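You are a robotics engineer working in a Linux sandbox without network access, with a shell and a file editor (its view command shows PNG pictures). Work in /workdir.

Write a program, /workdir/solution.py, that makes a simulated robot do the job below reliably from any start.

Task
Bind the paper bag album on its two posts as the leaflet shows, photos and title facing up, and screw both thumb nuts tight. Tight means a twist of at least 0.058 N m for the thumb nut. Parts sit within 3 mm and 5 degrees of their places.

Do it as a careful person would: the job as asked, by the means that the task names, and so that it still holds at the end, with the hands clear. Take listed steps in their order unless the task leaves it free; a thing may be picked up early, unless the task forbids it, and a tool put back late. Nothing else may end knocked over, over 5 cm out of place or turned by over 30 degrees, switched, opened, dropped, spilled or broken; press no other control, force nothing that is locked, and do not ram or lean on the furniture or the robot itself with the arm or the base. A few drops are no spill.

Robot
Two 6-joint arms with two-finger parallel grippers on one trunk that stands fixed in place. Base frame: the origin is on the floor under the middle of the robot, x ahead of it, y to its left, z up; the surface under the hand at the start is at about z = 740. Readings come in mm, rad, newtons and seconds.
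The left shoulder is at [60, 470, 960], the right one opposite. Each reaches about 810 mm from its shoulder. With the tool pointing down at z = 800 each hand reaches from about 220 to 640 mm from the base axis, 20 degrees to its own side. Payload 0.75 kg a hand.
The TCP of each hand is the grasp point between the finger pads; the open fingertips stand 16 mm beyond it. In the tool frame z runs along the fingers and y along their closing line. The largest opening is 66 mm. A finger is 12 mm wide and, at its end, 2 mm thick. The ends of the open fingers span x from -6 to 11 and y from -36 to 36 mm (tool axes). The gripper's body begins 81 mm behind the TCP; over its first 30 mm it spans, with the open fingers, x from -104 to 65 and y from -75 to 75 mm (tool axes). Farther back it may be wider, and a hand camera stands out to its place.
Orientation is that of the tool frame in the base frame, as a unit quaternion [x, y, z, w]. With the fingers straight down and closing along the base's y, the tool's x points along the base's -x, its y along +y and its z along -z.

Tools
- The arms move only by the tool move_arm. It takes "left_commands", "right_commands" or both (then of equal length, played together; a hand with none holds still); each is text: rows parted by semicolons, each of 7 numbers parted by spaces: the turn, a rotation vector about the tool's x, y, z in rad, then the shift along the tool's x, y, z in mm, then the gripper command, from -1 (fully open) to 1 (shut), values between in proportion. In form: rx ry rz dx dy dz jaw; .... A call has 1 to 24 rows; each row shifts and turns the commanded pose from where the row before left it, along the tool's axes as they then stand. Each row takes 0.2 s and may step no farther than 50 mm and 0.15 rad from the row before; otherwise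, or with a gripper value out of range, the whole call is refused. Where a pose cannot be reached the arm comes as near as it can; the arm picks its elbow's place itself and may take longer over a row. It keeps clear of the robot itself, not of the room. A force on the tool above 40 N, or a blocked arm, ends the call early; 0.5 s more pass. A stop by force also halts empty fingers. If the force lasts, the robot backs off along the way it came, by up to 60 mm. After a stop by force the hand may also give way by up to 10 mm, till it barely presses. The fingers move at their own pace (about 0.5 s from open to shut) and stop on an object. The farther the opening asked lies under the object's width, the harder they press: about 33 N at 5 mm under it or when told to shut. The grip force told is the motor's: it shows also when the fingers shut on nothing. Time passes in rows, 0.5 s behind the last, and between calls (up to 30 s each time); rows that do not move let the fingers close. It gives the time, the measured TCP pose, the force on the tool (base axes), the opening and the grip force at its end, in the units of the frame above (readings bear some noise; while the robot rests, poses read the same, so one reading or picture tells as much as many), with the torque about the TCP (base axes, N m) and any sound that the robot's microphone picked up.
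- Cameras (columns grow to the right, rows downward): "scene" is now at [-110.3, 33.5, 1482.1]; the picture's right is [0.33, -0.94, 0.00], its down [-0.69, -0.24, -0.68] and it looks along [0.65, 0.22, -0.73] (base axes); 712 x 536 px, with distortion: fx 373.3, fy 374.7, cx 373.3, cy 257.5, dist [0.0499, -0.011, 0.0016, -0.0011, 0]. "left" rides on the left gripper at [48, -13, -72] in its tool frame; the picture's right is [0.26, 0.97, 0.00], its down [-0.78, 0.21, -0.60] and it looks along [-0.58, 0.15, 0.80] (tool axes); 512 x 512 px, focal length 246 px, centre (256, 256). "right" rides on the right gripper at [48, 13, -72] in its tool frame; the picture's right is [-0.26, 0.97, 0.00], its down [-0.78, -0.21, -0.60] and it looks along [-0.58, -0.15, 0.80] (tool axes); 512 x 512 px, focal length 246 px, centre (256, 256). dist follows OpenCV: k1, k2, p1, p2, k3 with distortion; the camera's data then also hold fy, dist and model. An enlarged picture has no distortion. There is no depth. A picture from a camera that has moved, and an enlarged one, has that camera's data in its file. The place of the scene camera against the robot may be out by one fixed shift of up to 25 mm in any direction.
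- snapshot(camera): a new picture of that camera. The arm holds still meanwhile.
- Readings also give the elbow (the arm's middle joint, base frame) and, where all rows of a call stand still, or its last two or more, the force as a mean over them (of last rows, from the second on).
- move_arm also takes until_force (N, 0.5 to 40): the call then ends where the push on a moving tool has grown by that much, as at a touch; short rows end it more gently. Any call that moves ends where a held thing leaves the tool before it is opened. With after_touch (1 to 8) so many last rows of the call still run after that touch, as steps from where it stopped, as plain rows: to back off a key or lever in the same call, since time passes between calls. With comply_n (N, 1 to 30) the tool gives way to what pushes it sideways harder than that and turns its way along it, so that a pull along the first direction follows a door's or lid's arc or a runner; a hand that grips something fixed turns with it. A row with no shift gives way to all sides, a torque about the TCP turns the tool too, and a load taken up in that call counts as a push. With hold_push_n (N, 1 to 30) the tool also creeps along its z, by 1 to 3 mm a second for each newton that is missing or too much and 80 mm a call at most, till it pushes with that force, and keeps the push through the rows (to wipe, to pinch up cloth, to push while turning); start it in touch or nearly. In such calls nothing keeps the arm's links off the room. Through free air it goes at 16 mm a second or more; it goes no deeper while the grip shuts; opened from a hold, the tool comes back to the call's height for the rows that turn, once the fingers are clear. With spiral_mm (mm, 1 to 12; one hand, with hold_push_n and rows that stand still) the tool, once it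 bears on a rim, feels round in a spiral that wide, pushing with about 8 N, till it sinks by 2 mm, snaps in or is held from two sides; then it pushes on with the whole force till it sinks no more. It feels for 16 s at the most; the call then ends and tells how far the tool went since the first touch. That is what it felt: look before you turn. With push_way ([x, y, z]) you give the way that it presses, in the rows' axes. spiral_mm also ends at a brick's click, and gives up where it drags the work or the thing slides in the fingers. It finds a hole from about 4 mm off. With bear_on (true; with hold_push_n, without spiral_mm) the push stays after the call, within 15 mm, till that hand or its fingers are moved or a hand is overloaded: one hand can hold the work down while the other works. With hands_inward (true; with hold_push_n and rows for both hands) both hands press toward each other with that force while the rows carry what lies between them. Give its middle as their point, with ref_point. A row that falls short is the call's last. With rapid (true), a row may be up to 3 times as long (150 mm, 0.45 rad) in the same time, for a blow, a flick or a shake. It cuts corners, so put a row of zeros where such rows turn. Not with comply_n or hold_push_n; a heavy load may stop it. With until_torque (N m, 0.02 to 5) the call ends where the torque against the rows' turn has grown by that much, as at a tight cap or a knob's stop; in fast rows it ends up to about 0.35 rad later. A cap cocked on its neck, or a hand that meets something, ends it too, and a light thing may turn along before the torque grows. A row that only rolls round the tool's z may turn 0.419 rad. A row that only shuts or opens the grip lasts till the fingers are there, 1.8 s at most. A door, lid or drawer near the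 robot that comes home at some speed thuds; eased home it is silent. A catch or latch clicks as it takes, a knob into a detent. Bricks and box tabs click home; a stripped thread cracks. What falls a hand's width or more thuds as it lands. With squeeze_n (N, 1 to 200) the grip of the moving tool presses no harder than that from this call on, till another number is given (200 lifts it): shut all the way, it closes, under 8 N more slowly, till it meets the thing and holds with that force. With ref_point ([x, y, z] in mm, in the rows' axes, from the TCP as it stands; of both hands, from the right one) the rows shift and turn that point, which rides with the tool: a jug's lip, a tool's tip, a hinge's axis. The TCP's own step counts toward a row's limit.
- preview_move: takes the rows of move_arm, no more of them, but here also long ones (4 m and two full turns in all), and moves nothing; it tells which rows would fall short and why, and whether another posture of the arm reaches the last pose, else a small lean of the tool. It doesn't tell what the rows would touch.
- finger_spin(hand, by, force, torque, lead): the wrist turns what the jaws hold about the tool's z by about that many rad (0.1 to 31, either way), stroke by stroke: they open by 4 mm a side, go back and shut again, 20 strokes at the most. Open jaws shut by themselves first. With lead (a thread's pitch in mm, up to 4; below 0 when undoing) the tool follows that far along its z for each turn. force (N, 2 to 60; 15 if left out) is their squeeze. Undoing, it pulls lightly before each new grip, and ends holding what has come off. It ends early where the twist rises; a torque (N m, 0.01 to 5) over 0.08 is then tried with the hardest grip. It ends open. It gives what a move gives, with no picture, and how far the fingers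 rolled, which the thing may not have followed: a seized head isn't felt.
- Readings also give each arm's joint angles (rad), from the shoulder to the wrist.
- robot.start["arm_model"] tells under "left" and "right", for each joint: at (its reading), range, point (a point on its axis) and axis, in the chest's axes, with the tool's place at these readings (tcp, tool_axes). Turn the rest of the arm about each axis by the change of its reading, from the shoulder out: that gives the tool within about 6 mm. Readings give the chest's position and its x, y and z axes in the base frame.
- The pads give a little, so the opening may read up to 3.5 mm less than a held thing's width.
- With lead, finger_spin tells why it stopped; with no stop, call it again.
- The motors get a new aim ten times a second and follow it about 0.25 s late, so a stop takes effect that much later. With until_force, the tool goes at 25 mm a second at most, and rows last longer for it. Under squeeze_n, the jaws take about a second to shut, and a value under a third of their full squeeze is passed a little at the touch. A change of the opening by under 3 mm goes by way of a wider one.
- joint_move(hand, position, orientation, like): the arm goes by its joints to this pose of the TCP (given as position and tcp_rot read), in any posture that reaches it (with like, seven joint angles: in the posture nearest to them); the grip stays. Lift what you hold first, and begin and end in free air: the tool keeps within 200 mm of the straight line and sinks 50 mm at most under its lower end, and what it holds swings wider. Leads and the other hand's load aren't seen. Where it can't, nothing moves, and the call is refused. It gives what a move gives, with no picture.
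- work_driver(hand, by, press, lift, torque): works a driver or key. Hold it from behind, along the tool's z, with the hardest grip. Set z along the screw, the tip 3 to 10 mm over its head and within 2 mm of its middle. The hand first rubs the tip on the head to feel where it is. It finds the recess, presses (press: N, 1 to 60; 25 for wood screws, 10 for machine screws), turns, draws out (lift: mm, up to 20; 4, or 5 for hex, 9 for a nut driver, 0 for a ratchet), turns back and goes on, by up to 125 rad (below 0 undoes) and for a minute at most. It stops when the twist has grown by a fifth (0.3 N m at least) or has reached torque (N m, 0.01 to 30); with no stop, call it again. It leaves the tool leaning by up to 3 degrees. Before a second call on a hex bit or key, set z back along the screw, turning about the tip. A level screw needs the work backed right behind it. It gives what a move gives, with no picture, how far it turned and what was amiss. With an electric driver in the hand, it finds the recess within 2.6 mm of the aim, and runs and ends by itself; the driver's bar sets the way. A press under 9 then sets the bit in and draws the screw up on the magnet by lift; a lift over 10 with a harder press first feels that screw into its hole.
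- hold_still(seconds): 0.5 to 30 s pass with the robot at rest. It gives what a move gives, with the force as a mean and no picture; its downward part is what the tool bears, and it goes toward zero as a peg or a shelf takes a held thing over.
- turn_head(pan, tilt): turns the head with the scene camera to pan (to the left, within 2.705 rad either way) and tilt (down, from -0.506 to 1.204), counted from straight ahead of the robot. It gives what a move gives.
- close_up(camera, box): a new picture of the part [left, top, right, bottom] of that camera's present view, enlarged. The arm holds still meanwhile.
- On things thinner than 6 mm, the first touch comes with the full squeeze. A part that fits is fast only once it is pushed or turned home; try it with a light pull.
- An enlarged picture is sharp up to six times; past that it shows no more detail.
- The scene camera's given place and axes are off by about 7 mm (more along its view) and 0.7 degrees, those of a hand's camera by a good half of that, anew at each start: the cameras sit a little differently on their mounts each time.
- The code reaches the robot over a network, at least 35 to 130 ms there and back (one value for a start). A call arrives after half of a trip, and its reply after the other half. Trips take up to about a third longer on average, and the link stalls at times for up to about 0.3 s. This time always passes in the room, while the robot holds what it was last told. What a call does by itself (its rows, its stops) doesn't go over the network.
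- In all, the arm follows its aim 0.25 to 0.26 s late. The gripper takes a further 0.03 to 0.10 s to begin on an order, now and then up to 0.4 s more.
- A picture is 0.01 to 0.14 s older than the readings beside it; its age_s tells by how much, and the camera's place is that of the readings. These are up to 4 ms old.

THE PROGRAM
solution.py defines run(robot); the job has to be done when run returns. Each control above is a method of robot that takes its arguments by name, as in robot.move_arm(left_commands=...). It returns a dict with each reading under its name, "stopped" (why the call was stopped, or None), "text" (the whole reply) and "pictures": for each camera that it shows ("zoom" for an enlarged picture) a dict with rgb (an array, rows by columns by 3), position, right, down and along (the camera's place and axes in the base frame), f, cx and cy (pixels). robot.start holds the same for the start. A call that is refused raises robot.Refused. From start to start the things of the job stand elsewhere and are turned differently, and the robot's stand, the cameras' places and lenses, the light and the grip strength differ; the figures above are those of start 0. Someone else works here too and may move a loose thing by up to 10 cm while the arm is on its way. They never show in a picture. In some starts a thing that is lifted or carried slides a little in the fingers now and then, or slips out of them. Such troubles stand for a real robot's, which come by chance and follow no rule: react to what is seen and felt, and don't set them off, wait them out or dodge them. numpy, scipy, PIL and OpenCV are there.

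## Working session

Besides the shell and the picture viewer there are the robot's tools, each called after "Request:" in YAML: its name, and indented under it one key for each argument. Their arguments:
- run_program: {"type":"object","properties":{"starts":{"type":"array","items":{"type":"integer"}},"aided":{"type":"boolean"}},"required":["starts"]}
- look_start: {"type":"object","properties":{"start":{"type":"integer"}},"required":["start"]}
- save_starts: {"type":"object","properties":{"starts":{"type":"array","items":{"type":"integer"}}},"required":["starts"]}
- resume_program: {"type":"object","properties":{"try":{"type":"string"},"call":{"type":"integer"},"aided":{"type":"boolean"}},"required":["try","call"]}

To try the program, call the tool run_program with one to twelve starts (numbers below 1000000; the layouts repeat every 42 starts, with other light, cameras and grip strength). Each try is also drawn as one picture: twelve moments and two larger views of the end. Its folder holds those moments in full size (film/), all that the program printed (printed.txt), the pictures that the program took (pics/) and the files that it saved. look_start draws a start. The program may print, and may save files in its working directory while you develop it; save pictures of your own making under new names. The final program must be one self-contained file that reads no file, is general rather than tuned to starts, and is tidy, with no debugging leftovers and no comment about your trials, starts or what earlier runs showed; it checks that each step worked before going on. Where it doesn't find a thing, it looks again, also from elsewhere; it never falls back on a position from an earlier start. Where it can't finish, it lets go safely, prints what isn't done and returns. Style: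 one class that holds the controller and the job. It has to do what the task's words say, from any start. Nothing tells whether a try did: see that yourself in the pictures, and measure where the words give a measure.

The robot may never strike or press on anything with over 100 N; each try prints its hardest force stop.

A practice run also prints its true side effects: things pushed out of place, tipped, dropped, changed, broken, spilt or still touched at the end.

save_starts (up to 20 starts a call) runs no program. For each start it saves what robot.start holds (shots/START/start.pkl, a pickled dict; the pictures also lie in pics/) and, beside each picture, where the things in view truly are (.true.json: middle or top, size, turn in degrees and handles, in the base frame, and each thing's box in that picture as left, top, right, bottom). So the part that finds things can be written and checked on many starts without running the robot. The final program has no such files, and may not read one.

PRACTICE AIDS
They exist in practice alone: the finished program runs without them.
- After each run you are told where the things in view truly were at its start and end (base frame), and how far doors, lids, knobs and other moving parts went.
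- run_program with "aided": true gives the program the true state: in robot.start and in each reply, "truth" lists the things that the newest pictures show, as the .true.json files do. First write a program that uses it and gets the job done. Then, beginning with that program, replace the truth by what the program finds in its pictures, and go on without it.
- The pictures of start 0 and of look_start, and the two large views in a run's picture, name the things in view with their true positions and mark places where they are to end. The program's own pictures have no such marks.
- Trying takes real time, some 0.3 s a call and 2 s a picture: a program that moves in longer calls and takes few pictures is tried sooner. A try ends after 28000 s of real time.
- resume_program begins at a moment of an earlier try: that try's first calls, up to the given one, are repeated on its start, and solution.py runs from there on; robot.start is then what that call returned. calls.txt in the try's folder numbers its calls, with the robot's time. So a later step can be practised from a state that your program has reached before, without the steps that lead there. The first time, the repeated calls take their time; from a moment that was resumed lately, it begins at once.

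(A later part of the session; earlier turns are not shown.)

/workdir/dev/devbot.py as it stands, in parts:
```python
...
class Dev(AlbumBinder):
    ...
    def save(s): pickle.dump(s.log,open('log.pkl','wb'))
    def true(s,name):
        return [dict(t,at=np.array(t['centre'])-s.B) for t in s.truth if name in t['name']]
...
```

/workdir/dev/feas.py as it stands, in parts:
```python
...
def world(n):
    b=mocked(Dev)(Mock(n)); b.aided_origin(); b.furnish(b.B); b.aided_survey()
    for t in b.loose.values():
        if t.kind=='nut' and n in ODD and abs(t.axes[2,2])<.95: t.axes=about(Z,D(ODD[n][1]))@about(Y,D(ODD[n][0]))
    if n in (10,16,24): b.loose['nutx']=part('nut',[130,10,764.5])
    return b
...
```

```bash
cd /workdir; cat src/45_survey* src/50_grip*
```

```text
# The pages in the order of the leaflet, each with its red and blue against its green, beyond the mat's.
PAGES = {'red': (1.13, -0.34), 'green': (-0.28, -0.8), 'yellow': (0.27, -1.5), 'blue': (-0.37, 0.33)}
# Places that the nest, the rack or the board's edge may hide from the scene camera.
HIDDEN = ((145, 10), (165, 160), (150, -140), (110, 350), (-60, 370), (40, -130), (30, -330), (-150, -250), (-170, 60))
#FUNC
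def tint_of(view):
    """For each pixel, the logs of its red and blue over its green, beyond those of the mat."""
    logs = np.log(cv2.GaussianBlur(view.rgb.astype(np.float32), (0, 0), 1.0) + 8)
    return (logs[..., [0, 2]] - logs[..., 1:2] - view.mat_tint).astype(np.float32)


def disc(diameter):
    return cv2.getStructuringElement(cv2.MORPH_ELLIPSE, (int(diameter) | 1,) * 2)


def lying_height(axis):
    """How high a nut's middle is over what it rests on."""
    return max(radius * norm(axis[:2]) - z * axis[2] for z, radius in NUT_SHAPE)
class Part:
    # ------------------------------------------------------ finding the things

    def scene(self, points):
        """An enlarged picture of the scene camera that shows these points."""
        pixels, size = project(self.head, points), self.head.rgb.shape[1::-1]
        window = np.clip(np.r_[pixels.min(0) - 4, pixels.max(0) + 4], 0, [*size, *size]).round().astype(int)
        view = self.view_of(self.call('close_up', camera='scene', box=window.tolist())['pictures']['zoom'])
        return changed(self.head, rgb=view.rgb, f=view.f, c=view.c, edges=None)

    def find_board(self):
        """Finds the board, and the scene camera's place over it."""
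        for pan in (None, 0.0, 0.35, -0.35):
            if pan is not None:
                self.call('turn_head', pan=pan, tilt=0.8)
            self.head = told = self.view_of(self.call('snapshot', camera='scene')['pictures']['scene'])
            wide = shrunk(self.scene(lattice([200, 750], [-480, 600], [MAT])), 2.5)
            shift, _ = self.slide_camera(wide, -lattice(np.arange(330, 620, 4), np.arange(-300, 350, 4), [0]))
            self.head = changed(told, p=told.p + shift)
            found = self.locate(self.scene(lattice([-205, 205], [-115, 155], [MAT])), 0.035, 35)
            if found is not None and self.count_squares(found):
                self.head = changed(told, p=found.p, R=found.R, mat_tint=found.mat_tint)
                return (told.p - found.p - shift) * [0.5, 0.5, 0]
        raise Trouble('the board was not found')

    def order_of_slots(self):
        """The rack's slots in the order in which their sheets are bound."""
        view = self.scene(lattice([-130, 130], [RACK - 60, RACK + 60], [760, 890]))
        patches = np.array([lattice([x - 4], RACK + np.arange(15, 46, 5), np.arange(850, 871, 5)) for x in SLOTS[:4]])
        seen = np.median(cv2.remap(tint_of(view), project(view, patches).astype(np.float32), None, cv2.INTER_LINEAR), 1)
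        order = [int(norm(seen - tint).argmin()) for tint in PAGES.values()]
        if len(set(order)) < 4:
            raise Trouble('the four pages were not told apart')
        return order + [4]

    def brass(self, view):
        """The pixels at the middles of the brass blobs that are about as large as a nut."""
        tint, grain = tint_of(view), self.grain(view)
        mask = (tint[..., 1] + 1.3 * tint[..., 0] < -0.25) & (tint[..., 1] < -0.5) & (tint[..., 0] > 0.05)
        mask = cv2.morphologyEx(mask.astype(np.uint8), cv2.MORPH_CLOSE, disc(2 / grain))
        middles = []
        for contour in cv2.findContours(mask, cv2.RETR_EXTERNAL, cv2.CHAIN_APPROX_SIMPLE)[0]:
            middle, sides, _ = cv2.minAreaRect(contour)
            sides = np.array(sides) * ((at_height(view, middle, MAT) - view.p) @ view.R[:, 2]) / view.f
            if sides.min() > 4.5 and 11 < sides.max() < 38:
                middles.append(middle)
        return np.reshape(middles, (-1, 2))

    @staticmethod
    def grain(view):
        """The size of a pixel on the mat, in the middle of the picture."""
        return min(norm(at_height(view, np.array(view.rgb.shape[1::-1]) / 2, MAT) - view.p), 1000) / view.f

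    def floors(self, view, pixel, height):
        """The places on the album, the mat or the table where a thing so high may be if it shows at a pixel."""
        on_album, on_mat, on_table = [at_height(view, pixel, z + height) for z in (self.top, MAT, TABLE)]
        beyond_mat = [(abs(place[:2]) - BOARD).max() for place in (on_mat, on_table)]
        fits = [(abs(on_album[:2] - [40, 0]) < [62, 70]).all() and norm(self.posts - on_album)[..., None].min() > 9 - height,
                beyond_mat[0] < 3, 3 < beyond_mat[1] < 90]
        return [place for place, fit in zip((on_album, on_mat, on_table), fits) if fit]

    def spot_nuts(self, view):
        for pixel in self.brass(view):
            for place in self.floors(view, pixel, NUT[2]):
                if self.visible(view, place[None] + 6 * Z, [*self.loose, 'board'])[0]:
                    yield part('nut', place), 0.5
                    break

    def spot_strips(self, view):
        """Strips by their two holes: dark spots in white."""
        step, spots = 0.7, lattice(np.arange(-230, 231, 10), np.arange(-410, 431, 10), [MAT + 4])
        spots = spots[in_view(view, spots) & (norm(spots - view.p) < 2.5 * (view.p[2] - MAT))]
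        if not len(spots):
            return
        corner, size = spots.min(0) - [10, 10, 0], np.ptp(spots, axis=0)[:2] / step + 30
        grey, tint = [flatten(view, image, corner, step * X, step * Y, size)
                      for image in (np.log(view.rgb.astype(np.float32).mean(-1) + 12), norm(tint_of(view)))]
        grey = cv2.GaussianBlur(grey, (0, 0), 1.0)
        dark = cv2.GaussianBlur(np.minimum(cv2.morphologyEx(grey, cv2.MORPH_BLACKHAT, disc(10 / step)), 0.5), (0, 0), 2.5)
        pale = cv2.GaussianBlur((tint < 0.3).astype(np.float32), (0, 0), 5) > 0.6
        v, u = np.nonzero((dark >= cv2.dilate(dark, disc(8 / step))) & (dark > 0.12) & pale)
        points = corner + np.c_[u, v, 0 * u] * step
        points = points[self.visible(view, points + 10 * Z, [*self.loose, 'board'])]
        for i, j in zip(*np.nonzero(np.triu(abs(norm(points - points[:, None]) - 74) < 14))):
            pixels = project(view, points[[i, j]])
            middles = self.floors(view, pixels.mean(0), 4) + [at_height(view, pixels.mean(0), 772.0)]
            fits = []
            for middle in middles:
                ends = at_height(view, pixels, middle[2])
                along = ends[1] - ends[0]
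                on_rails = abs(ends[:, 0].mean() - np.mean(RAILS)) < 15 and abs(along[0]) > 55 and middle[1] > RAIL_ENDS[0]
                if abs(norm(along) - SPAN) < 3 and (middle[2] == 772) == on_rails:
                    strip = part('strip', ends.mean(0) - 2 * Z, about(Z, np.arctan2(along[1], along[0])))
                    fits.append(self.see_loose(view, strip, 2, 0.03, [*self.loose, 'rail0', 'rail1']))
            strip, fit, share = max(fits, key=lambda found: found[1], default=(None, 0, 0))
            if fit > 0.5 and share > 0.4 and self.is_white(view, strip):
                yield strip, fit * share

    def is_white(self, view, strip):
        """Whether a strip's face is evenly pale, and no darker than what lies beside it."""
        points = strip.middle + lattice(np.delete(np.arange(-49, 50, 7), [2, 12]), [-12, -4, 4, 12], [2]) @ strip.axes.T
        seen = self.visible(view, points, [*self.loose, 'rail0', 'rail1']).reshape(-1, 4)[:, 1:3].all(1)
        pixels = project(view, points).reshape(-1, 4, 2).astype(np.float32)
        grey = np.log(cv2.remap(view.rgb, pixels, None, cv2.INTER_LINEAR).mean(-1) + 12)[seen]
        tint = norm(cv2.remap(tint_of(view), pixels, None, cv2.INTER_LINEAR))[seen]
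        good = (tint[:, 1:3] < 0.35).all(1) & (grey[:, 1:3].min(1) > grey[:, [0, 3]].min(1) + 0.04)
        return seen.sum() > 3 and good.mean() > 0.6

    def note_loose(self, view):
        """Enters the loose strips and nuts that a picture shows."""
        for thing, worth in [*self.spot_strips(view), *self.spot_nuts(view)]:
            thing.worth = worth
            same = [name for name, other in self.loose.items() if other.kind == thing.kind
                    and norm(other.middle - thing.middle) < 26
                    and (thing.kind == 'nut' or abs((other.middle - thing.middle) @ thing.axes[:, 1]) < 14)]
            if not same or self.loose[same[0]].worth < worth:
                self.loose[same[0] if same else '%s%d' % (thing.kind, next(self.numbers))] = thing

    def survey(self):
        """Finds the loose things anew with the scene camera."""
        for arm in self.arms:
            self.park(arm)
        self.loose = {name: thing for name, thing in self.loose.items()
                      if not self.visible(self.head, thing.middle[None], [name])[0]}
        for y in (-250, 20, 290):
            self.note_loose(self.scene(lattice([-205, 205], [y - 135, y + 135], [745])))

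    @staticmethod
    def bore(view, nut):
        """How sharp a step the picture has round the hole in a nut's underside."""
        mouths = nut.middle + lattice(*[np.linspace(-0.9, 0.9, 7)] * 2, [-NUT[2]]) @ nut.axes.T
        points = mouths[:, None, None] + [ring(0, 2.6 + out, nut.axes)[:, 0] for out in (-0.9, -0.3, 0.3, 0.9)]
        pixels = project(view, points).reshape(-1, 24, 2).astype(np.float32)
        grey = np.log(cv2.remap(view.rgb, pixels, None, cv2.INTER_LINEAR).mean(-1) + 12).reshape(-1, 4, 24)
        return abs(grey[:, 2] - grey[:, 1] - (grey[:, 3] - grey[:, 0]) / 3).mean(1).max()

    def see_nut(self, view, name):
        """How a nut lies, by its outline and its hole in a close picture; None if it isn't there."""
        pixels = self.brass(view)
        if not len(pixels):
            return None
        pixel = pixels[norm(pixels - project(view, self.loose[name].middle)).argmin()]
        coarse = shrunk(view, max(0.25 / self.grain(view), 1))

        def fitted(floor, tilt, heading):
            axes = about(Z, heading) @ about(Y, tilt)
            guess = part('nut', at_height(view, pixel, floor + lying_height(axes[:, 2])), axes)
            seen, fit = self.sightings(coarse, self.outline_of(coarse, guess), guess.middle, 4, 1)
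            middle = at_height(coarse, seen[0], guess.middle[2]) if len(fit) else guess.middle
            return changed(guess, middle=middle, floor=floor, lie=np.array([tilt, heading]),
                           facing=unit(view.p - middle) @ axes[:, 2],
                           worth=1 + fit.sum() * (1 if abs(np.sin(2 * tilt)) < 0.01 else 0.9))

        def best_of(nuts):
            return max(nuts, key=lambda found: found.worth, default=None)

        nuts = []
        for place in self.floors(view, pixel, NUT[2]):
            may_lean = distances(place, self.obstacles([name, 'table'] + ['board', 'nest', 'stack'] * int(place[2] > MAT))) < 14
            tilts = np.radians([30, 50, 70, 90, 115, 145] if may_lean else [90])
            nuts += [fitted(place[2] - NUT[2], *lie) for lie in [(0, 0), (np.pi, 0), *lattice(tilts, np.arange(24) * np.pi / 12)]]
        best = best_of(nuts)
        if best is None or best.worth < 1.3:
            return None
        if abs(best.facing) > 0.55:
            open_end = self.bore(view, best_of(found for found in nuts if found.facing < -0.3) or best) > 0.2
            best = best_of(found for found in nuts if (found.facing < 0) == open_end)
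        if abs(np.sin(best.lie[0])) > 0.01:
            tilts = [0] if abs(np.cos(best.lie[0])) < 0.01 else np.arange(-2, 3) * 0.08
            best = best_of(fitted(best.floor, *lie) for lie in best.lie + lattice(tilts, np.arange(-3, 4) * 0.05))
        return best

    def look_at(self, points, distance, without=(), leeway=0.8):
        """Sets a hand's camera over these points; gives its arm and its picture, or None twice."""
        for arm in sorted(self.arms, key=lambda arm: norm(np.mean(points, 0) + arm.state[ORIGIN] - arm.shoulder)):
            self.park(self.other(arm))
            posture = self.viewpoint(arm, points, distance, Z, leeway, without)
            if posture is not None:
                self.travel(arm, posture)
                return arm, self.look(arm)
        return None, None

    def inspect(self, name):
        """Looks at a nut from close by, to learn how it lies; forgets it if it isn't there."""
        nut = self.loose[name]
        for distance in (130, 200):
            arm, _ = self.look_at([nut.middle + 7 * Z], distance, [name, 'board'])
            if arm is not None:
                nut = self.see_nut(self.zoom(arm, [nut.middle], 34), name)
                break
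        if nut is None or nut.worth < 1:
            del self.loose[name]
        else:
            self.loose[name] = nut

    def known(self, kind):
        return [name for name, thing in self.loose.items() if thing.kind == kind]

    def search(self, kind, needed):
        """Looks for strips or nuts till so many are known: with the scene camera, then wherever that can't see."""
        self.survey()
        for spot in [None, *HIDDEN]:
            if spot is not None:
                arm, view = self.look_at([[*spot, MAT + 8]], 230, self.loose)
                if arm is not None:
                    self.note_loose(view)
            for name in self.known('nut') * (kind == 'nut'):
                if self.loose[name].worth < 1:
                    self.inspect(name)
            if len(self.known(kind)) >= needed:
                return
        if not self.known(kind):
            raise Trouble('no loose %s was found' % kind)
# Half sizes. A strip's and a nut's own frame lies in its middle, z up, a strip's x along it.
STRIP, NUT = np.array([55.0, 8.0, 2.0]), np.array([9.0, 9.0, 6.5])
#FUNC
def part(kind, middle, axes=np.eye(3)):
    return SimpleNamespace(kind=kind, middle=np.array(middle, float), axes=axes)


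def bounds(thing):
    """An upright box round a strip or a nut."""
    if thing.kind == 'nut':
        return box(thing.middle, [9, 9, 9 - 2.5 * thing.axes[2, 2] ** 8])
    return box(thing.middle, STRIP + 55 * abs(thing.axes[2, 0]) * Z, np.arctan2(thing.axes[1, 0], thing.axes[0, 0]))
class Part:
    # -------------------------------------------------------- choosing a grip

    @staticmethod
    def grips(kind, shut):
        """Ways to hold a strip or a nut: its middle and axes in the tool's frame, how awkward each is,
        and how much more so for setting it on the posts, when the camera has to see it well.

        A strip may lie askew between the open fingers; it turns straight as they shut.
        """
        pad = np.array([3.5, 0, 16])
        if kind == 'strip':
            tilt, skew, along = lattice(np.radians([-48, -40, -32, -24, -16, -8, 0, 8, 16, 24, 30, 35, 39]),
                                        np.arange(-3, 4) * 0.3, np.arange(-48, 49, 12)).T
            axes = about(Y, -tilt) @ about(X, np.pi) @ about(Z, skew * (not shut))
            up = axes[..., 2]
            middle = pad - (3.5 * abs(up[:, :1]) - 2) * up - along[:, None] * axes[..., 0]
            awkward = abs(tilt) * 2 + abs(skew) * 12 + (along / 30) ** 2
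            blind = np.where((tilt > -0.45) & (abs(along) < 40), abs(tilt - 0.35) * 5, np.inf)
            return SimpleNamespace(middle=middle, axes=axes, awkward=awkward, blind=blind, skew=skew,
                                   opening=23 + (8 * abs(skew) + 18 * skew ** 2) * (not shut))
        tilts = [-135, -130, -55, -45, -37, -30, -20, -10, 0, 10, 20, 25, 30, 35, 39, 130, 140, 150, 165, 180, -165, -150]
        tilt, aside = lattice(np.radians(tilts), [-2.5, 0, 2.5]).T
        return SimpleNamespace(middle=pad - 3.5 * Z + aside[:, None] * X, axes=about(Y, -tilt) @ about(X, np.pi),
                               awkward=abs(tilt) + abs(aside), opening=np.full(len(tilt), 25.0), skew=0 * tilt,
                               blind=np.where(abs(tilt - 0.45) < 0.3, abs(tilt - 0.55) * 9, np.inf))

    def reach_cost(self, arm, tcp, axes, opening, without=()):
        """How awkward these tool poses are, with the way down to them; infinite where they can't be had."""
        shape, tcp, axes = tcp.shape[:-1], tcp.reshape(-1, 3), axes.reshape(-1, 3, 3)
        low, high = self.solve(arm, tcp + 1.5 * Z, axes), self.solve(arm, tcp + 35 * Z, axes)
        margin = np.minimum(np.minimum(low, high) - JOINT_LOW, JOINT_HIGH - np.maximum(low, high))
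        cost = (np.maximum(1 - margin / [0.3, 0.3, 0.6, 0.4, 0.3, 0.4], 0) ** 2).sum(1) * 8
        good = np.nonzero((margin > [0.1, 0.05, 0.1, 0.1, 0.1, 0.1]).all(1))[0]
        for q, room in ((low, 0), (high, 3)):
            good = good[self.clearance(arm, q[good], opening, without, mate_at=PARKED) > room]
        return np.where(np.isin(np.arange(len(cost)), good), cost, np.inf).reshape(shape)

    def ways_to_hold(self, thing, grips, without):
        """For each arm and grip, the cost of holding a thing that lies so, and the best of its like poses."""
        first, count = thing.axes, 2 if thing.kind == 'strip' else 36
        if thing.kind == 'nut' and abs(first[2, 2]) < 0.97:
            first, count = frame(first[:, 2], np.cross(Z, first[:, 2])), 2
        alike = first @ about(Z, np.arange(count) * 2 * np.pi / count)
        tool = alike @ grips.axes.transpose(0, 2, 1)[:, None]
        tcp = thing.middle - apply(tool, grips.middle[:, None])
        cost = np.full((2, *tcp.shape[:2]), np.inf)
        for opening in np.unique(grips.opening):
            some = grips.opening == opening
            cost[:, some] = [self.reach_cost(arm, tcp[some], tool[some], opening, without) for arm in self.arms]
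        return cost.min(-1), alike[cost.argmin(-1)]

    def resting_places(self, kind, without):
        """Poses on the free mat in which a thing may be put down to be gripped anew."""
        spots = lattice(np.arange(-130, 131, 20), np.arange(-130, 311, 20), [MAT + 2])
        others = self.obstacles(['board', 'table', *without])
        room = distances(spots, others)
        chosen = []
        for spot in spots[np.argsort(-room)][:(room > 30).sum()]:
            if all(norm(spot - other) > 75 for other in chosen):
                chosen.append(spot)
        for x, y, _ in chosen:
            for yaw in np.arange(8) * np.pi / 8:
                if kind == 'strip':
                    thing = part(kind, [x, y, MAT + STRIP[2]], about(Z, yaw))
                    line = thing.middle + np.linspace(-55, 55, 12)[:, None] * thing.axes[:, 0]
                    if distances(line, others).min() > 20 and (abs(line[:, :2]) < BOARD).all():
                        yield thing
                else:
                    yield part(kind, [x, y, MAT + NUT[0]], about(Z, 2 * yaw) @ about(Y, np.pi / 2))
            if kind == 'nut':
                yield part(kind, [x, y, MAT + NUT[2]])

    def plan_carry(self, name, goal, halts=2):
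        """The first leg of the best way to bring a loose thing to a goal pose, with halts to change the grip."""
        thing = self.loose[name]
        first, grips = self.grips(thing.kind, False), self.grips(thing.kind, True)
        take, taken = self.ways_to_hold(thing, first, [name])
        give, given = self.ways_to_hold(goal, grips, [name, 'post0', 'post1'])
        take, give, some = take + grips.awkward, give + grips.blind, np.arange(take.shape[1])
        stops, total, which = [(goal, give, given)], take + give, np.zeros(take.shape, int)
        if total.min() > 10 and halts:
            if thing.kind == 'strip' or thing.axes[2, 2] > 0.9:
                some = np.unique([np.argsort(cost, axis=1)[:, :10] for cost in (take, give + grips.awkward)])
            grips = SimpleNamespace(**{key: values[some] for key, values in vars(grips).items()})
            take, taken, stops = take[:, some], taken[:, some], [(goal, give[:, some], given[:, some])]
            stops += [(place, *self.ways_to_hold(place, grips, [name])) for place in self.resting_places(thing.kind, [name])]
            hold = np.array([cost for _, cost, _ in stops])
            rest = np.r_[0, np.full(len(stops) - 1, np.inf)]
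            for _ in range(halts):
                rest[1:] = 7 + (hold[1:] + grips.awkward + (hold + rest[:, None, None]).min(0)).min((1, 2))
            total, which = take + (hold + rest[:, None, None]).min(0), (hold + rest[:, None, None]).argmin(0)
        side, grip = np.unravel_index(total.argmin(), total.shape)
        (place, _, placed), index = stops[which[side, grip]], some[grip]
        return SimpleNamespace(cost=total.min(), name=name, arm=self.arms[side], final=place is goal,
                               opening=first.opening[index], skew=first.skew[index],
                               held=part(thing.kind, first.middle[index], first.axes[index]),
                               taken=changed(thing, axes=taken[side, grip]), placed=changed(place, axes=placed[side, grip]))
```

```bash
cd /workdir; cat src/60_hold* src/70_sheets* src/75_loose* src/80_nuts* src/90_job*
```

```text
PAD = np.array([3.5, 0.0, 12.0])
# How far a held part may be from where it is thought to be: along its own axes, then about them.
SLACK = {'sheet': np.array([3, 3, 0.8, 0.025, 0.025, 0.1]), 'strip': np.array([4, 0.5, 0.8, 0.04, 0.07, 0.02])}
#FUNC
def tool_for(thing, held):
    """The tool's pose that gives a held thing this pose."""
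    axes = thing.axes @ held.axes.T
    return thing.middle - axes @ held.middle, axes


def corners(kind):
    """Points on a part's outline, in its own frame."""
    if kind == 'sheet':
        return lattice(np.linspace(-58, 58, 7), np.linspace(-115, 11, 7), [-3, 3])
    return lattice(np.linspace(-55, 55, 8), [-8, 8], [-2]) if kind == 'strip' else lattice([-7, 7], [-7, 7], [-6, 6])
class Part:
    # ------------------------------------------------------------ held things

    def carried(self, arm):
        """The pose of what the hand holds."""
        tcp, axes = self.pose(arm)
        return part(arm.held.kind, tcp + axes @ arm.held.middle, axes @ arm.held.axes)

    def attach(self, arm, thing):
        """Notes that the hand holds a thing that has this pose now."""
        tcp, axes = self.pose(arm)
        arm.held = part(thing.kind, (thing.middle - tcp) @ axes, axes.T @ thing.axes)
        arm.load = arm.held.middle + corners(thing.kind) @ arm.held.axes.T

    def width(self, arm):
        return self.now[arm.name + '_grip_width']

    def grasp(self, arm, force):
        """Shuts the fingers and gives the width of what they hold."""
        arm.gripped = self.set_jaws(arm, 0, 1, squeeze_n=force)
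        return arm.gripped

    def ungrasp(self, arm, width):
        arm.held = arm.load = None
        self.set_jaws(arm, width, 1)

    def fix_load(self, arm, eye, reach=8):
        """Finds how the held sheet or strip lies in the fingers, by the camera of the given arm."""
        thing, (tcp, axes) = self.carried(arm), self.pose(arm)
        for reach, slack in ((reach, 1), (45 if thing.kind == 'sheet' else 22, 3)):
            view = self.zoom(eye, holes(thing), reach + 5)
            seen, fit = self.see_holes(view, thing, tcp + axes @ PAD, SLACK[thing.kind] * slack, reach)
            if fit > 0.3:
                return self.attach(arm, seen)
        raise Trouble('the holes of the held %s were not seen' % thing.kind)

    def seat(self, kind, z, tilt=0.0):
        """The pose of a sheet or a strip with its holes round the posts."""
        along = self.posts[1] - self.posts[0]
        return part(kind, [*self.posts.mean(0)[:2], z], about(Z, np.arctan2(along[1], along[0])) @ about(X, -tilt))

    def align(self, arm, goal, **limits):
        return self.settle(arm, goal.middle, goal.axes @ arm.held.axes.T, arm.held.middle, **limits)

    def lower(self, arm, z):
        """Lowers the held part's middle to a height by the shoulder."""
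        return self.sink(arm, arm.held.middle, self.carried(arm).middle[2] - z)
#FUNC
class Part:
    # ------------------------------------------------------- pages and cover

    def plan_sheet(self, slot):
        """A sheet as it stands in the rack, and how the right hand holds it best: by its free corner."""
        arm, cover = self.right, slot == 4
        sheet = part('sheet', [SLOTS[slot], RACK, 770 if cover else 767], np.stack([Y, -Z, -X], 1))
        slant, side = lattice(np.radians(np.arange(35, 81, 5)), [1, -1]).T
        axes = frame(np.outer(np.sin(slant), Y) - np.outer(np.cos(slant), Z), np.outer(side, X))
        tcp = sheet.middle + [0, -45 if cover else -42, 103 if cover else 100] + 0 * axes[..., 2]
        grips = [part('sheet', (sheet.middle - p) @ R, R.T @ sheet.axes) for p, R in zip(tcp, axes)]
        seat = self.seat('sheet', TIPS - 4, 0.12)
        over, turned = map(np.array, zip(*[tool_for(seat, grip) for grip in grips]))
        cost = (self.reach_cost(arm, tcp, axes, 28, ['sheet%d' % slot]) + self.reach_cost(arm, over, turned, 12, ['stack'])
                + self.reach_cost(arm, over - 45 * turned[..., 2], turned, 12) + 3 * abs(slant - 1.05) - side)
        return sheet, grips[cost.argmin()]

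    def watch_posts(self):
        """Sets the left camera over the posts, measures them and tells what lies uppermost between them."""
        for distance, leeway in ((175, 0.3), (210, 0.8), (150, 0.6)):
            posture = self.viewpoint(self.left, self.posts, distance, unit(Z + 0.25 * Y), leeway, ('post0', 'post1'))
            if posture is not None:
                self.travel(self.left, posture)
                self.look(self.left)
                uppermost = self.fix_posts(self.left)
                if uppermost:
                    return uppermost
        raise Trouble('the posts were not seen')

    def fix_posts(self, eye):
        view = self.zoom(eye, self.posts, 14)
        posts, fit = self.see_posts(view, 4)
        if fit < 0.25:
            return None
        self.posts = posts
        spine = posts.mean(0) + lattice(np.arange(-25, 26, 5), [-2, 0, 2], [self.top - TIPS])
        tints = cv2.remap(tint_of(view), project(view, spine)[None].astype(np.float32), None, cv2.INTER_LINEAR)[0]
        kinds = np.where(tints[:, 1] < -0.3, 'page', np.where(tints[:, 0] > 0.17, 'cover', 'strip'))
        return max(('page', 'cover', 'strip'), key=lambda kind: (kinds == kind).sum())

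    def draw_sheet(self, slot):
        """Takes a sheet out of the rack."""
        arm, (sheet, grip) = self.right, self.plan_sheet(slot)
        tcp, axes = tool_for(sheet, grip)
        self.set_jaws(arm, 30, 1)
        self.travel(arm, self.solve(arm, tcp - 50 * axes[:, 2], axes))
        self.look(arm)
        self.glide(arm, tcp, axes, pace=0.5)
        self.settle(arm, tcp, axes, np.zeros(3), 1.2, (-2, 2), tries=2)
        if not 0.8 < self.grasp(arm, 200) < 11:
            raise Trouble('no sheet was gripped')
        del self.things['sheet%d' % slot]
        self.attach(arm, sheet)
        self.glide(arm, tcp + 30 * Z, axes, pace=0.3)
        self.glide(arm, tcp + (50 if slot == 4 else 140) * Z, axes, pace=0.7)

    def thread(self, arm, eye, tilt):
        """Brings the holes of the held part over the posts and onto them."""
        kind = arm.held.kind
        for attempt in range(5):
            goal = self.seat(kind, TIPS + 1, tilt)
            self.align(arm, goal, within=2.5, above=(5, 12), tries=3)
            self.fix_load(arm, eye)
            self.align(arm, goal, within=0.7, above=(2.5, 11))
            self.lower(arm, TIPS - 2)
            self.glide(arm, *tool_for(self.seat(kind, TIPS - 5, tilt), arm.held), pace=0.1, learn=False)
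            self.fix_load(arm, eye)
            miss = holes(self.carried(arm)) - self.posts
            if (norm(miss[:, :2]) < 3.5).all() and (miss[:, 2] < 1).all():
                return
            self.glide(arm, *tool_for(self.seat(kind, TIPS + 8, tilt), arm.held), pace=0.2, learn=False)
        raise Trouble('the holes did not go onto the posts')

    def add_layer(self):
        self.top += 4
        self.things['stack'] = block((-18, 98), (-64, 64), self.top + 3)

    def bind_sheet(self, slot):
        arm, tilt = self.right, 0.15 if slot == 4 else 0.1
        if arm.held is None:
            self.draw_sheet(slot)
        tcp, axes = tool_for(self.seat('sheet', TIPS + 24, tilt), arm.held)
        self.travel(arm, self.solve(arm, tcp - 14 * Y, axes))
        self.look(self.left)
        self.fix_load(arm, self.left, 25)
        self.thread(arm, self.left, tilt)
        self.ungrasp(arm, 14)
        tcp, axes = self.pose(arm)
        self.glide(arm, tcp - 45 * axes[:, 2], axes, pace=0.4)
        if self.fix_posts(self.left) != ('cover' if slot == 4 else 'page'):
            raise Trouble('a sheet does not lie on the posts')
        self.add_layer()
#FUNC
class Part:
    # ----------------------------------------------------------- loose things

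    def choose(self, kind, goal):
        """The plan for the loose thing of this kind that is easiest to bring to a goal."""
        for halts in (0, 2):
            plan = min((self.plan_carry(name, goal, halts) for name in self.known(kind)), key=lambda plan: plan.cost)
            if plan.cost < 10:
                break
        if not np.isfinite(plan.cost):
            raise Trouble('no %s can be reached' % kind)
        return plan

    def approach(self, plan):
        """Brings the open hand over a loose thing and looks whether it still lies there."""
        arm, strip = plan.arm, plan.held.kind == 'strip'
        self.park(self.other(arm))
        self.set_jaws(arm, plan.opening, 1)
        tcp, axes = tool_for(plan.taken, plan.held)
        self.travel(arm, self.solve(arm, tcp + 35 * Z, axes))
        self.look(arm)
        view = self.zoom(arm, self.outline_of(self.eye(arm), plan.taken)[:, 0], 12)
        seen, fit, share = self.see_loose(view, plan.taken, 5 if strip else 3, 0.06 * strip, [plan.name])
        if share < 0.3:
            return True
        plan.taken = seen
        if strip:
            return fit > 0.45 and self.is_white(view, seen)
        return fit > 0.28 and (norm(at_height(view, self.brass(view), seen.middle[2]) - seen.middle) < 10).any()

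    def take(self, plan):
        """Grips a loose thing and lifts it."""
        arm, thing, point = plan.arm, plan.taken, plan.held.middle
        tcp, axes = tool_for(thing, plan.held)
        self.glide(arm, tcp + 16 * Z, axes, pace=0.4)
        self.settle(arm, thing.middle + 16 * Z, axes, point, 1.5, (-4, 4), tries=2)
        self.glide(arm, tcp + 2 * Z, axes, pace=0.2)
        self.settle(arm, thing.middle, axes, point, 1.5, (0, 6), (0.04, 0.04, 0.03), tries=2)
        self.sink(arm, point, self.slopes(arm, point)[1][2] - thing.middle[2] + (thing.kind == 'strip'))
        if not 12 < self.grasp(arm, 14) < 23:
            self.release(arm, plan.opening)
            return False
        self.attach(arm, thing)
        arm.held.middle[1] = point[1]
        del self.loose[plan.name]
        self.glide(arm, tcp + 35 * Z, axes, pace=0.4)
        return True

    def release(self, arm, width):
        """Opens the fingers and lifts them clear."""
        self.ungrasp(arm, width)
        tcp, _ = self.pose(arm)
        self.glide(arm, tcp + (35 if tcp[2] < 800 else max(890 - tcp[2], 25)) * Z, pace=0.5)

    def put_down(self, arm, place):
        tcp, axes = tool_for(place, arm.held)
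        self.travel(arm, self.solve(arm, tcp + 35 * Z, axes))
        self.look(arm)
        self.glide(arm, tcp + 3 * Z, axes, pace=0.3)
        self.lower(arm, place.middle[2] - 0.5)
        self.release(arm, 26)

    def fetch(self, kind, goal, needed):
        """Takes a strip or a nut in a grip that suits the goal; gives the arm and the pose to give the thing there."""
        for attempt in range(8):
            if attempt or len(self.known(kind)) < needed or kind == 'nut':
                self.search(kind, needed)
            plan = self.choose(kind, goal)
            if not (self.approach(plan) and self.take(plan)):
                del self.loose[plan.name]
            elif plan.final:
                return plan.arm, plan.placed
            else:
                self.put_down(plan.arm, plan.placed)
        raise Trouble('no %s could be taken' % kind)

    def bind_strip(self, needed):
        arm, placed = self.fetch('strip', self.seat('strip', TIPS - 4), needed)
        if placed.axes[0, 0] < 0:
            self.attach(arm, changed(self.carried(arm), axes=self.carried(arm).axes @ about(Z, np.pi)))
        self.travel(arm, self.solve(arm, *tool_for(self.seat('strip', TIPS + 16), arm.held)))
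        self.look(arm)
        self.thread(arm, arm, 0)
        self.glide(arm, *tool_for(self.seat('strip', min(self.top + 8, TIPS - 6)), arm.held), pace=0.25, learn=False)
        self.release(arm, 24)
        if arm is self.right:
            self.park(arm)
        if self.watch_posts() != 'strip':
            raise Trouble('a strip does not lie on the posts')
        self.add_layer()
# The height of a nut's middle when it rests on a post's tip, and when it has sunk to the thread.
PERCHED, STARTED, GRIPPED = TIPS + 6.5, TIPS + 2.8, TIPS - 0.5
STEP, TURNS, PRESS, FIRM = np.pi / 36, 6.5, 11.0, 0.16
#FUNC
class Part:
    # --------------------------------------------------------------- the nuts

    def fix_post(self, view, index):
        tip = self.posts[index]
        pixels, fit = self.sightings(view, self.post_outline(view, tip, TIPS - self.top), tip, 3.5, 1)
        if fit.sum() < 0.25:
            raise Trouble('a post was not seen')
        self.posts[index] = at_height(view, pixels[0], TIPS)

    def fix_nut(self, arm, view):
        """Finds where the held nut is, by the hand's own camera."""
        nut, found = self.carried(arm), []
        view = shrunk(view, 2)
        for rise in np.arange(-3.0, 3.1):
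            guess = changed(nut, middle=nut.middle + rise * unit(view.p - nut.middle))
            pixels, fit = self.sightings(view, self.outline_of(view, guess), guess.middle, 6, 1)
            found += [(worth - 0.004 * rise ** 2, at_height(view, pixel, guess.middle[2])) for pixel, worth in zip(pixels, fit)]
        fit, middle = max(found, key=lambda each: each[0], default=(0, None))
        if fit < 0.2:
            raise Trouble('the held nut was not seen')
        self.attach(arm, changed(nut, middle=middle))
        return fit

    def set_nut(self, arm, index, axes):
        """Lowers the held nut onto a post, till it rests on the thread."""
        back = -17 * unit((axes @ arm.held.axes.T)[:, 0] * [1, 1, 0])

        def over(z, aside=0):
            return part('nut', np.r_[self.posts[index, :2], z] + aside, axes)

        self.travel(arm, self.solve(arm, *tool_for(over(PERCHED + 14, back), arm.held)))
        for attempt in range(5):
            self.look(arm)
            self.align(arm, over(PERCHED, back), within=2.5, above=(4, 10), tries=2)
            view = self.zoom(arm, [self.posts[index], self.carried(arm).middle], 15)
            self.fix_post(view, index)
            self.fix_nut(arm, view)
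            self.align(arm, over(PERCHED), within=0.6, above=(2.5, 9), tries=8)
            self.lower(arm, STARTED - 0.5)
            self.lower(arm, STARTED - 1.5)
            self.fix_nut(arm, self.zoom(arm, [self.carried(arm).middle], 15))
            miss = self.carried(arm).middle - over(STARTED).middle
            self.say('  nut miss', miss)
            if norm(miss[:2]) < 1.3 and miss[2] < 2.2:
                return self.release(arm, 28)
            self.glide(arm, self.pose(arm)[0] + 12 * Z, pace=0.2, learn=False)
        raise Trouble('a nut did not go onto its post')

    def plan_stroke(self, middle, without):
        """The arm, and the tool's axes along the handiest stroke that turns a nut down."""
        found = []
        for tilt in np.radians([20, -20, 28, -28, 36, -36, 44, -44, -51]):
            axes = about(Z, -STEP * np.arange(108)) @ about(X, np.pi) @ about(Y, tilt)
            tcp = middle - axes @ PAD
            for arm in self.arms:
                cost = self.reach_cost(arm, tcp, axes, 28, without)
                cost[1:][abs(np.diff(self.solve(arm, tcp, axes), axis=0)).max(1) > 0.25] = np.inf
                for length in (9, 18):
                    worst = np.lib.stride_tricks.sliding_window_view(cost, length + 1).max(1)
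                    first = worst.argmin()
                    found.append((np.log(length) - 1.2 * abs(tilt) - 0.12 * worst[first], arm, axes[first:first + length + 1]))
        worth, arm, axes = max(found, key=lambda each: each[0])
        if not np.isfinite(worth):
            raise Trouble('a nut cannot be turned from anywhere')
        return arm, axes

    def turn_nut(self, arm, middle, axes, hard):
        """One stroke, with the fingertips pressing the cover down; gives the highest twist that was felt."""
        def postures(depth, some):
            return self.solve(arm, middle - depth * Z - some @ PAD, some)

        self.settle(arm, middle, axes[0], PAD, 2.0, (-3, 3), (0.06, 0.06, 0.1), 3)
        if not 14 < self.grasp(arm, 6) < 20:
            raise Trouble('a nut is not on its post')
        s = ['%s' % (self.slopes(arm, PAD)[1] - middle).round(1)]
        if hard:
            self.follow(arm, postures(PRESS, axes[:1]), learn=False)
            self.set_jaws(arm, 0, 3, squeeze_n=200)
        twists = []
        for some in np.array_split(axes[1:], 3 if hard else 1):
            self.follow(arm, postures(PRESS, some), 0.5 if hard else 0.8, learn=False)
            twists.append(self.now[arm.name + '_ft_torque'] @ some[-1, :, 2] / some[-1, 2, 2])
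            s.append('%s tw %.2f Fz %.0f w %.1f' % ((self.slopes(arm, PAD)[1] - middle).round(1), twists[-1], self.now[arm.name + '_ft_force'][2], self.width(arm)))
        self.say('  stroke', *s)
        self.set_jaws(arm, 27, 1)
        self.follow(arm, postures(0, axes[::-1]), learn=False)
        self.call('snapshot', camera='scene'); self.show_true('nut')
        return max(twists)

    def screw_nut(self, index):
        """Runs a nut down its post with a light grip, then tightens it with the hardest."""
        middle = np.r_[self.posts[index, :2], GRIPPED]
        arm, axes = self.plan_stroke(middle, ['post%d' % index, 'stack'])
        self.say('stroke', arm.name, len(axes) * 5 - 5, axes[0][:, 2], axes[0][:, 0])
        self.park(self.other(arm))
        self.set_jaws(arm, 27, 1)
        tcp = middle - axes[0] @ PAD
        self.travel(arm, self.solve(arm, tcp + 32 * Z, axes[0]))
        self.look(arm)
        self.glide(arm, tcp + 18 * Z, axes[0], pace=0.4)
        self.settle(arm, tcp + 18 * Z, axes[0], np.zeros(3), 1.5, (-3, 3), tries=2)
        self.glide(arm, tcp, axes[0], pace=0.2)
        for _ in range(round(TURNS * 2 * np.pi / STEP / (len(axes) - 1))):
            self.turn_nut(arm, middle, axes, False)
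        twists = []
        while len(twists) < 8 or min(twists[-2:]) < FIRM and len(twists) < 16:
            twists.append(self.turn_nut(arm, middle, axes[:10], True))
        self.release(arm, 27)
#FUNC
class Part:
    # ----------------------------------------------------------------- the job

    def prepare(self):
        """Finds the board and what lies on it, and learns how the arms stand to it."""
        self.things['table'] = block((200, 900), (-900, 900), 890)
        for arm in self.arms:
            self.take_up(arm)
        for arm in self.arms:
            self.park(arm)
        origin = self.find_board()
        for arm in self.arms:
            arm.state[ORIGIN] = origin
        self.furnish(origin)
        self.slots = self.order_of_slots()
        self.survey()
        for arm in (self.right, self.left):
            self.park(self.other(arm))
            self.calibrate(arm)
        self.watch_posts()
```

```bash
cd /workdir; cat dev/devbot.py dev/mock.py dev/feas.py dev/build.py dev/sv.py
```

```text
import sys,pickle,os,time
from core import *
from PIL import Image
np.set_printoptions(precision=2,suppress=True,linewidth=200)
D=np.radians
class Dev(AlbumBinder):
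    def __init__(s,robot,resume=None):
        s.n=0; s.log=[]; s.truth=robot.start.get('truth'); s.out=open('out.txt','w',buffering=1)
        if resume:
            s.__dict__.update(pickle.load(open(resume,'rb'))); s.robot=robot
            if 'left_position' in robot.start: s.now=robot.start
        else: super().__init__(robot)
    def say(s,*a): print(s.n,*a,file=s.out)
    def call(s,control,**k):
        r=super().call(control,**k); s.n+=1
        if r.get('truth'): s.truth=r['truth']
        s.log.append((s.n,control,k,{a:b for a,b in r.items() if a!='pictures'},[(a.aim,a.state) for a in s.arms]))
        if r.get('sound') or 'sound' in r['text'] or 'heard' in r['text']: s.say('SOUND',[l for l in r['text'].split('\n') if 'sound' in l or 'heard' in l])
        if r['stopped'] or 'reach' in r['text']: s.say('STOP',r['stopped'],r['text'][:200].replace('\n',' | '))
        return r
    def keep(s,view,name):
        pickle.dump(view,open('v%04d_%s.pkl'%(s.n,name),'wb')); return view
    def look(s,arm,*a,**k):
        s.surprise=-1; p0=s.pose(arm)[0]; v=super().look(arm,*a,**k); s.say('look',arm.name,v.fixed,'%.1f'%s.surprise,s.pose(arm)[0]-p0)
        v.q=s.joints(arm); v.tool=s.pose(arm); return s.keep(v,arm.name)
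    def zoom(s,arm,*a,**k):
        v=super().zoom(arm,*a,**k); v.tool=s.pose(arm); return s.keep(v,arm.name+'z')
    def check(s,name):
        pickle.dump({k:v for k,v in s.__dict__.items() if k not in('robot','out','log')},open('ck_%s.pkl'%name,'wb')); s.say('CHECK',name); s.save()
    def save(s): pickle.dump(s.log,open('log.pkl','wb'))
    def true(s,name):
        return [dict(t,at=np.array(t['centre'])-s.B) for t in s.truth if name in t['name']]
    def aided_origin(s):
        B=[t for t in s.truth if 'board' in t['name']][0]['centre']; s.B=np.array([B[0],B[1],0.])
        for a in s.arms: a.state[ORIGIN]=s.B-[1.5,0,0]; a.doubt[16,16]=a.doubt[17,17]=4
    def jump(s,arm,p,R,**k):
        q=s.solve(arm,np.array(p,float),R)
        if (q<JOINT_LOW).any() or (q>JOINT_HIGH).any(): s.say('LIMIT',p,q); return False
        return s.follow(arm,np.linspace(s.joints(arm),q,40)[1:],**k)
    def count_squares(s,v):
        p=v.p.copy(); r=super().count_squares(v); s.say('  squares',r,(v.p-p)/25.4); return r
    def scene(s,P): return s.keep(super().scene(P),'scene')
    def see_nut(s,*a):
        x=super().see_nut(*a); s.say('  see_nut',x and (x.middle,x.axes[:,2],round(x.worth,2))); return x
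    def fix_nut(s,arm,v):
        m=arm.held.middle; f=super().fix_nut(arm,v); s.say('  held nut fit %.2f'%f,arm.held.middle-m); return f
    def fix_post(s,v,i):
        m=s.posts[i].copy(); super().fix_post(v,i); s.say('  post moved',s.posts[i]-m)
    def fix_posts(s,*a):
        r=super().fix_posts(*a); s.say('  uppermost',r); return r
    def survey(s):
        super().survey(); s.say('  survey',*['%s%s'%(t.kind[0],t.middle.round().astype(int).tolist()) for t in s.loose.values()])
    def choose(s,*a):
        p=super().choose(*a); s.say('  plan',p.name,p.arm.name,'%.1f'%p.cost,'final' if p.final else p.placed.middle,p.taken.middle,'tool',tool_for(p.taken,p.held)[1][:,2]); return p
    def trueB(s):
        B=[t for t in s.truth if 'board' in t['name']][0]['centre']; s.B=np.array([B[0],B[1],0.])
    def state(s,arm,tag=''):
        p,R=s.pose(arm); n=arm.name
        s.say(tag,n,'t',s.now['t'],p,'z',R[:,2],'w',s.now[n+'_grip_width'],s.now[n+'_gripper_force'],'F',s.now[n+'_ft_force'])
    def scene_zoom(s,P,mm,name='scene'):
        return s.scene(np.array(P)+lattice([-mm,mm],[-mm,mm],[0])*.7)
    def why(s,arm,q,opening=None,without=()):
        keep=s.things,s.loose; th={**s.things,**{k:bounds(t) for k,t in s.loose.items()}}; out={}
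        s.things={}; s.loose={}; base=out['mate']=s.clearance(arm,q,opening).min()
        for k in th:
            if k in without: continue
            s.things={k:th[k]}; c=s.clearance(arm,q,opening).min()
            if c<min(base,25): out[k]=c
        s.things,s.loose=keep
        return {k:round(float(v),1) for k,v in out.items()}
    def true_loose(s):
        out=[]
        for t in s.true('strip'): out.append(part('strip',np.r_[t['at'][:2],np.mean(t['foot_top_z'])],about(Z,D(t['yaw']+90))))
        for t in s.true('nut'): out.append(part('nut',np.r_[t['at'][:2],np.mean(t['foot_top_z'])+(0.2 if t['tilt']==90 else 0)],about(Z,D(t['yaw']))@about(Y,D(t['tilt']))))
        return [o for o in out if o.middle[2]<800]
    def aided_survey(s):
        s.loose={'%s%d'%(t.kind,i):t for i,t in enumerate(s.true_loose())}
    def see_holes(s,view,thing,*a):
        t,fit=super().see_holes(view,thing,*a); s.say('  holes fit %.2f'%fit,'moved',(holes(t)-holes(thing)).ravel(),'rel',(holes(t)-s.posts).ravel()); return t,fit
    def see_posts(s,*a,**k):
        p,fit=super().see_posts(*a,**k); s.say('  posts fit %.2f'%fit,p[:,:2].ravel()); return p,fit
    def settle(s,*a,**k):
        n=s.n; e=super().settle(*a,**k); s.say('  settle %.2f in %d'%(e,s.n-n)); return e
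    def set_jaws(s,arm,w,*a,**k):
        t=s.now['t']; r=super().set_jaws(arm,w,*a,**k); s.say('  jaws',w,'->',r,s.now[arm.name+'_gripper_force'],'dt %.1f'%(s.now['t']-t)); return r
    def show_true(s,name):
        s.say('  TRUE',[(t['at'].tolist(),t['yaw'],t['tilt']) for n in (name,'back cover') for t in s.true(n) if abs(t['at'][0]-40)<70 and abs(t['at'][1])<90 and t['at'][2]>790])
    def see_loose(s,view,thing,*a,**k):
        t,fit,share=super().see_loose(view,thing,*a,**k); s.say('  loose fit %.2f share %.2f'%(fit,share),t.middle,'moved',t.middle-thing.middle,'%.1f'%np.degrees(turn_of(t.axes@thing.axes.T)[2])); return t,fit,share
"""Kinematics-only stand-in for the robot."""
import pickle,json,glob,numpy as np,os
from core import *
def truth_of(n):
    out=[]
    for f in sorted(glob.glob(f'/workdir/shots/{n}/pics/*.true.json')):
        for t in json.load(open(f))['things']:
            if not any(t['name']==o['name'] and t['centre']==o['centre'] for o in out): out.append(t)
    return out
class Mock:
    def __init__(s,n):
        s.start=pickle.load(open(f'/workdir/shots/{n}/start.pkl','rb')); s.start['truth']=truth_of(n); s.r={k:v for k,v in s.start.items() if k not in('pictures','arm_model')}; s.r['text']=''; s.b=None
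    def put(s,a,q):
        s.r=dict(s.r); s.r[a.name+'_joint angles']=np.insert(q,2,0); s.r[a.name+'_position']=s.b.chain(a,q)[2]
def mocked(cls):
    class M(cls):
        def __init__(s,robot,*a,**k): robot.b=s; super().__init__(robot,*a,**k); [s.take_up(x) for x in s.arms]
        def take_up(s,arm): arm.aim=s.joints(arm)
        def lag(s,arm,q,way): return np.zeros(6)
        def send(s,arm,aims,jaws=None,**k):
            arm.aim=aims[-1]; arm.jaw=arm.jaw if jaws is None else jaws[-1]; s.robot.put(arm,aims[-1]); s.robot.r['t']+=0.2*len(aims)+0.5; s.now=s.robot.r; s.n+=1; return True
        def look(s,arm,*a,**k): return None
        def zoom(s,*a,**k): return None
        def fix_fingers(s,a): return True
        def fix_posts(s,*a): return True
        def see_loose(s,v,t,*a): return t,1,1
        def fix_load(s,*a): return True
        def set_jaws(s,arm,w,*a,**k): arm.jaw=1-2*w/OPENING; return w or (6 if k.get('squeeze_n')==200 else 16)
        def settle(s,arm,goal,axes,point,within=0,above=(0,0),*a,**k): s.glide(arm,goal+np.mean(above)*Z-axes@point,axes); return 0
        def scene_zoom(s,*a,**k): return None
        def check(s,*a): pass
        def say(s,*a): print(s.n,*a)
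    return M
import sys,os,time; sys.path.insert(0,'/workdir/dev'); os.chdir('/tmp')
from mock import *
from devbot import *
ODD={22:(90,-90),25:(90,90),34:(90,90),5:(38,90)}
def world(n):
    b=mocked(Dev)(Mock(n)); b.aided_origin(); b.furnish(b.B); b.aided_survey()
    for t in b.loose.values():
        if t.kind=='nut' and n in ODD and abs(t.axes[2,2])<.95: t.axes=about(Z,D(ODD[n][1]))@about(Y,D(ODD[n][0]))
    if n in (10,16,24): b.loose['nutx']=part('nut',[130,10,764.5])
    return b
if __name__=='__main__':
  for n in (map(int,sys.argv[1:]) if sys.argv[1:] else range(42)):
    t0=time.time(); b=world(n); out=[]
    for step,slot in enumerate((3,0,2,1,4,None)):
        if slot is not None: del b.things['sheet%d'%slot]; b.top=min(811+8*step,843); b.things['stack']=block((-18,98),(-64,64),b.top+3)
        kind='strip' if step<4 else 'nut'
        goal=part('strip',[40,52,846]) if step<4 else part('nut',[75 if step==4 else 5,52,853])
        names=[k for k,t in b.loose.items() if t.kind==kind]
        if not names: continue
        for leg in range(4):
            P={k:b.plan_carry(k,goal,0) for k in names}
            if min(p.cost for p in P.values())>10: P={k:b.plan_carry(k,goal) for k in names}
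            k=min(P,key=lambda k:P[k].cost); p=P[k]; t=b.loose.pop(k)
            out.append('%s%s%.0f/%d%s%s'%(t.kind[0],p.arm.name[0].upper(),min(p.cost,99),round(np.degrees(np.arctan2(-p.held.axes[0,2],-p.held.axes[2,2]))*-1),'k%.1f'%p.skew if p.skew else '','' if p.final else '*')+(str(t.middle.astype(int))+str(round(np.degrees(np.arctan2(t.axes[1,0],t.axes[0,0])))) if p.cost>15 and not leg else ''))
            if p.final or p.cost>98: break
            b.loose[k]=p.placed
    print(n,b.B[:2].astype(int),*out,'%.0fs'%(time.time()-t0),flush=True)
"""Joins /workdir/src into one file with one class."""
import glob,sys,re
def build():
    fs=sorted(glob.glob('/workdir/src/[0-9]*.py')); head=open(fs[0]).read(); body=[]; const=[]; func=[]; tail=''
    for f in fs[1:]:
        t=open(f).read(); pre,b=t.split('class Part:\n',1)
        if '#TAIL\n' in b: b,tail=b.split('#TAIL\n')
        c,_,fn=pre.partition('#FUNC\n')
        if c.strip(): const.append(c.strip('\n'))
        if fn.strip(): func.append(fn.strip('\n'))
        body.append(b.strip('\n'))
    head=head.replace('#CONST\n',''.join('\n'+c+'\n' for c in const)).replace('#FUNC\n',''.join('\n\n'+c+'\n' for c in func))
    return head+'\n\nclass AlbumBinder:\n    """Drives both arms and does the job with them."""\n\n'+'\n\n'.join(body)+'\n'+('\n\n'+tail.lstrip('\n') if tail else '')
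if __name__=='__main__': open(sys.argv[1] if len(sys.argv)>1 else '/workdir/dev/core.py','w').write(build())
import sys,glob,pickle
sys.path.insert(0,'/workdir/dev')
from show import *
run=glob.glob('/workdir/runs/%s*'%sys.argv[1])[0]
fs=[f for a in sys.argv[4:] for f in sorted(glob.glob(run+'/v%s*.pkl'%(a.zfill(4) if a.isdigit() else a)))]
tile([label(pickle.load(open(f,'rb')).rgb,f.split('/')[-1][1:-4]) for f in fs],int(sys.argv[2]),scale=float(sys.argv[3]))
```

```bash
cd /workdir; cat > /tmp/w1.py <<'E'
import sys; sys.path.insert(0,'/workdir/dev')
from feas import *
for n in map(int,sys.argv[1:]):
    b=world(n); print(n,b.B,[(k,t.middle.round().tolist(),t.axes[:,2].round(1).tolist() if t.kind=='nut' else round(np.degrees(np.arctan2(t.axes[1,0],t.axes[0,0])))) for k,t in b.loose.items()])
    print('   ',[(t['name'],t['at'].round().tolist(),t.get('size'),t['yaw']) for t in b.true('leaflet')])
E
python3 /tmp/w1.py 3 17 16 24 27 10; python3 -c "
from PIL import Image
ims=[Image.open('/workdir/shots/%d/pics/000_scene.png'%n) for n in (3,17,16,27)]
W=Image.new('RGB',(1424,1072))
for i,m in enumerate(ims): W.paste(m,(712*(i%2),536*(i//2)))
W.save('/tmp/m.png')"
```

```text
3 [465. 180.   0.] [('strip0', [-126.0, 145.0, 760.0], 130), ('strip1', [-95.0, -35.0, 760.0], 80), ('strip2', [-105.0, 252.0, 760.0], 22), ('strip3', [-4.0, 104.0, 760.0], -150), ('nut4', [199.0, -42.0, 746.0], [0.0, 0.0, -1.0]), ('nut5', [157.0, 113.0, 764.0], [0.0, 0.0, 1.0])]
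    []
17 [415. -70.   0.] [('strip0', [55.0, 165.0, 770.0], 0), ('strip1', [-139.0, 240.0, 760.0], -84), ('strip2', [-76.0, 130.0, 760.0], 18), ('strip3', [55.0, 306.0, 770.0], 0), ('nut4', [89.0, 89.0, 764.0], [0.0, 0.0, 1.0]), ('nut5', [145.0, 16.0, 764.0], [0.0, 0.0, 1.0])]
    []
16 [465.  80.   0.] [('strip0', [-115.0, -121.0, 760.0], 167), ('strip1', [-49.0, 292.0, 760.0], 117), ('strip2', [-137.0, 205.0, 760.0], 113), ('strip3', [-52.0, 90.0, 760.0], 9), ('nut4', [71.0, 119.0, 764.0], [0.0, 0.0, 1.0]), ('nutx', [130.0, 10.0, 764.0], [0.0, 0.0, 1.0])]
    []
24 [465.  80.   0.] [('strip0', [67.0, 268.0, 760.0], 83), ('strip1', [135.0, 273.0, 760.0], -88), ('strip2', [-84.0, 119.0, 760.0], 29), ('strip3', [-128.0, 264.0, 760.0], 63), ('nut4', [15.0, 111.0, 764.0], [0.0, 0.0, 1.0]), ('nutx', [130.0, 10.0, 764.0], [0.0, 0.0, 1.0])]
    []
27 [465.  80.   0.] [('strip0', [-24.0, 262.0, 760.0], -94), ('strip1', [145.0, -100.0, 760.0], 81), ('strip2', [53.0, 189.0, 760.0], -123), ('strip3', [-128.0, 253.0, 760.0], 44), ('nut4', [-121.0, -9.0, 764.0], [0.0, 0.0, 1.0]), ('nut5', [-19.0, 87.0, 764.0], [0.0, 0.0, 1.0])]
    []
10 [415. 130.   0.] [('strip0', [-87.0, -15.0, 760.0], -142), ('strip1', [-108.0, 84.0, 760.0], -132), ('strip2', [83.0, 297.0, 760.0], -88), ('strip3', [-93.0, 303.0, 760.0], 160), ('nut4', [-126.0, 196.0, 764.0], [0.0, 0.0, 1.0]), ('nutx', [130.0, 10.0, 764.0], [0.0, 0.0, 1.0])]
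    []
```

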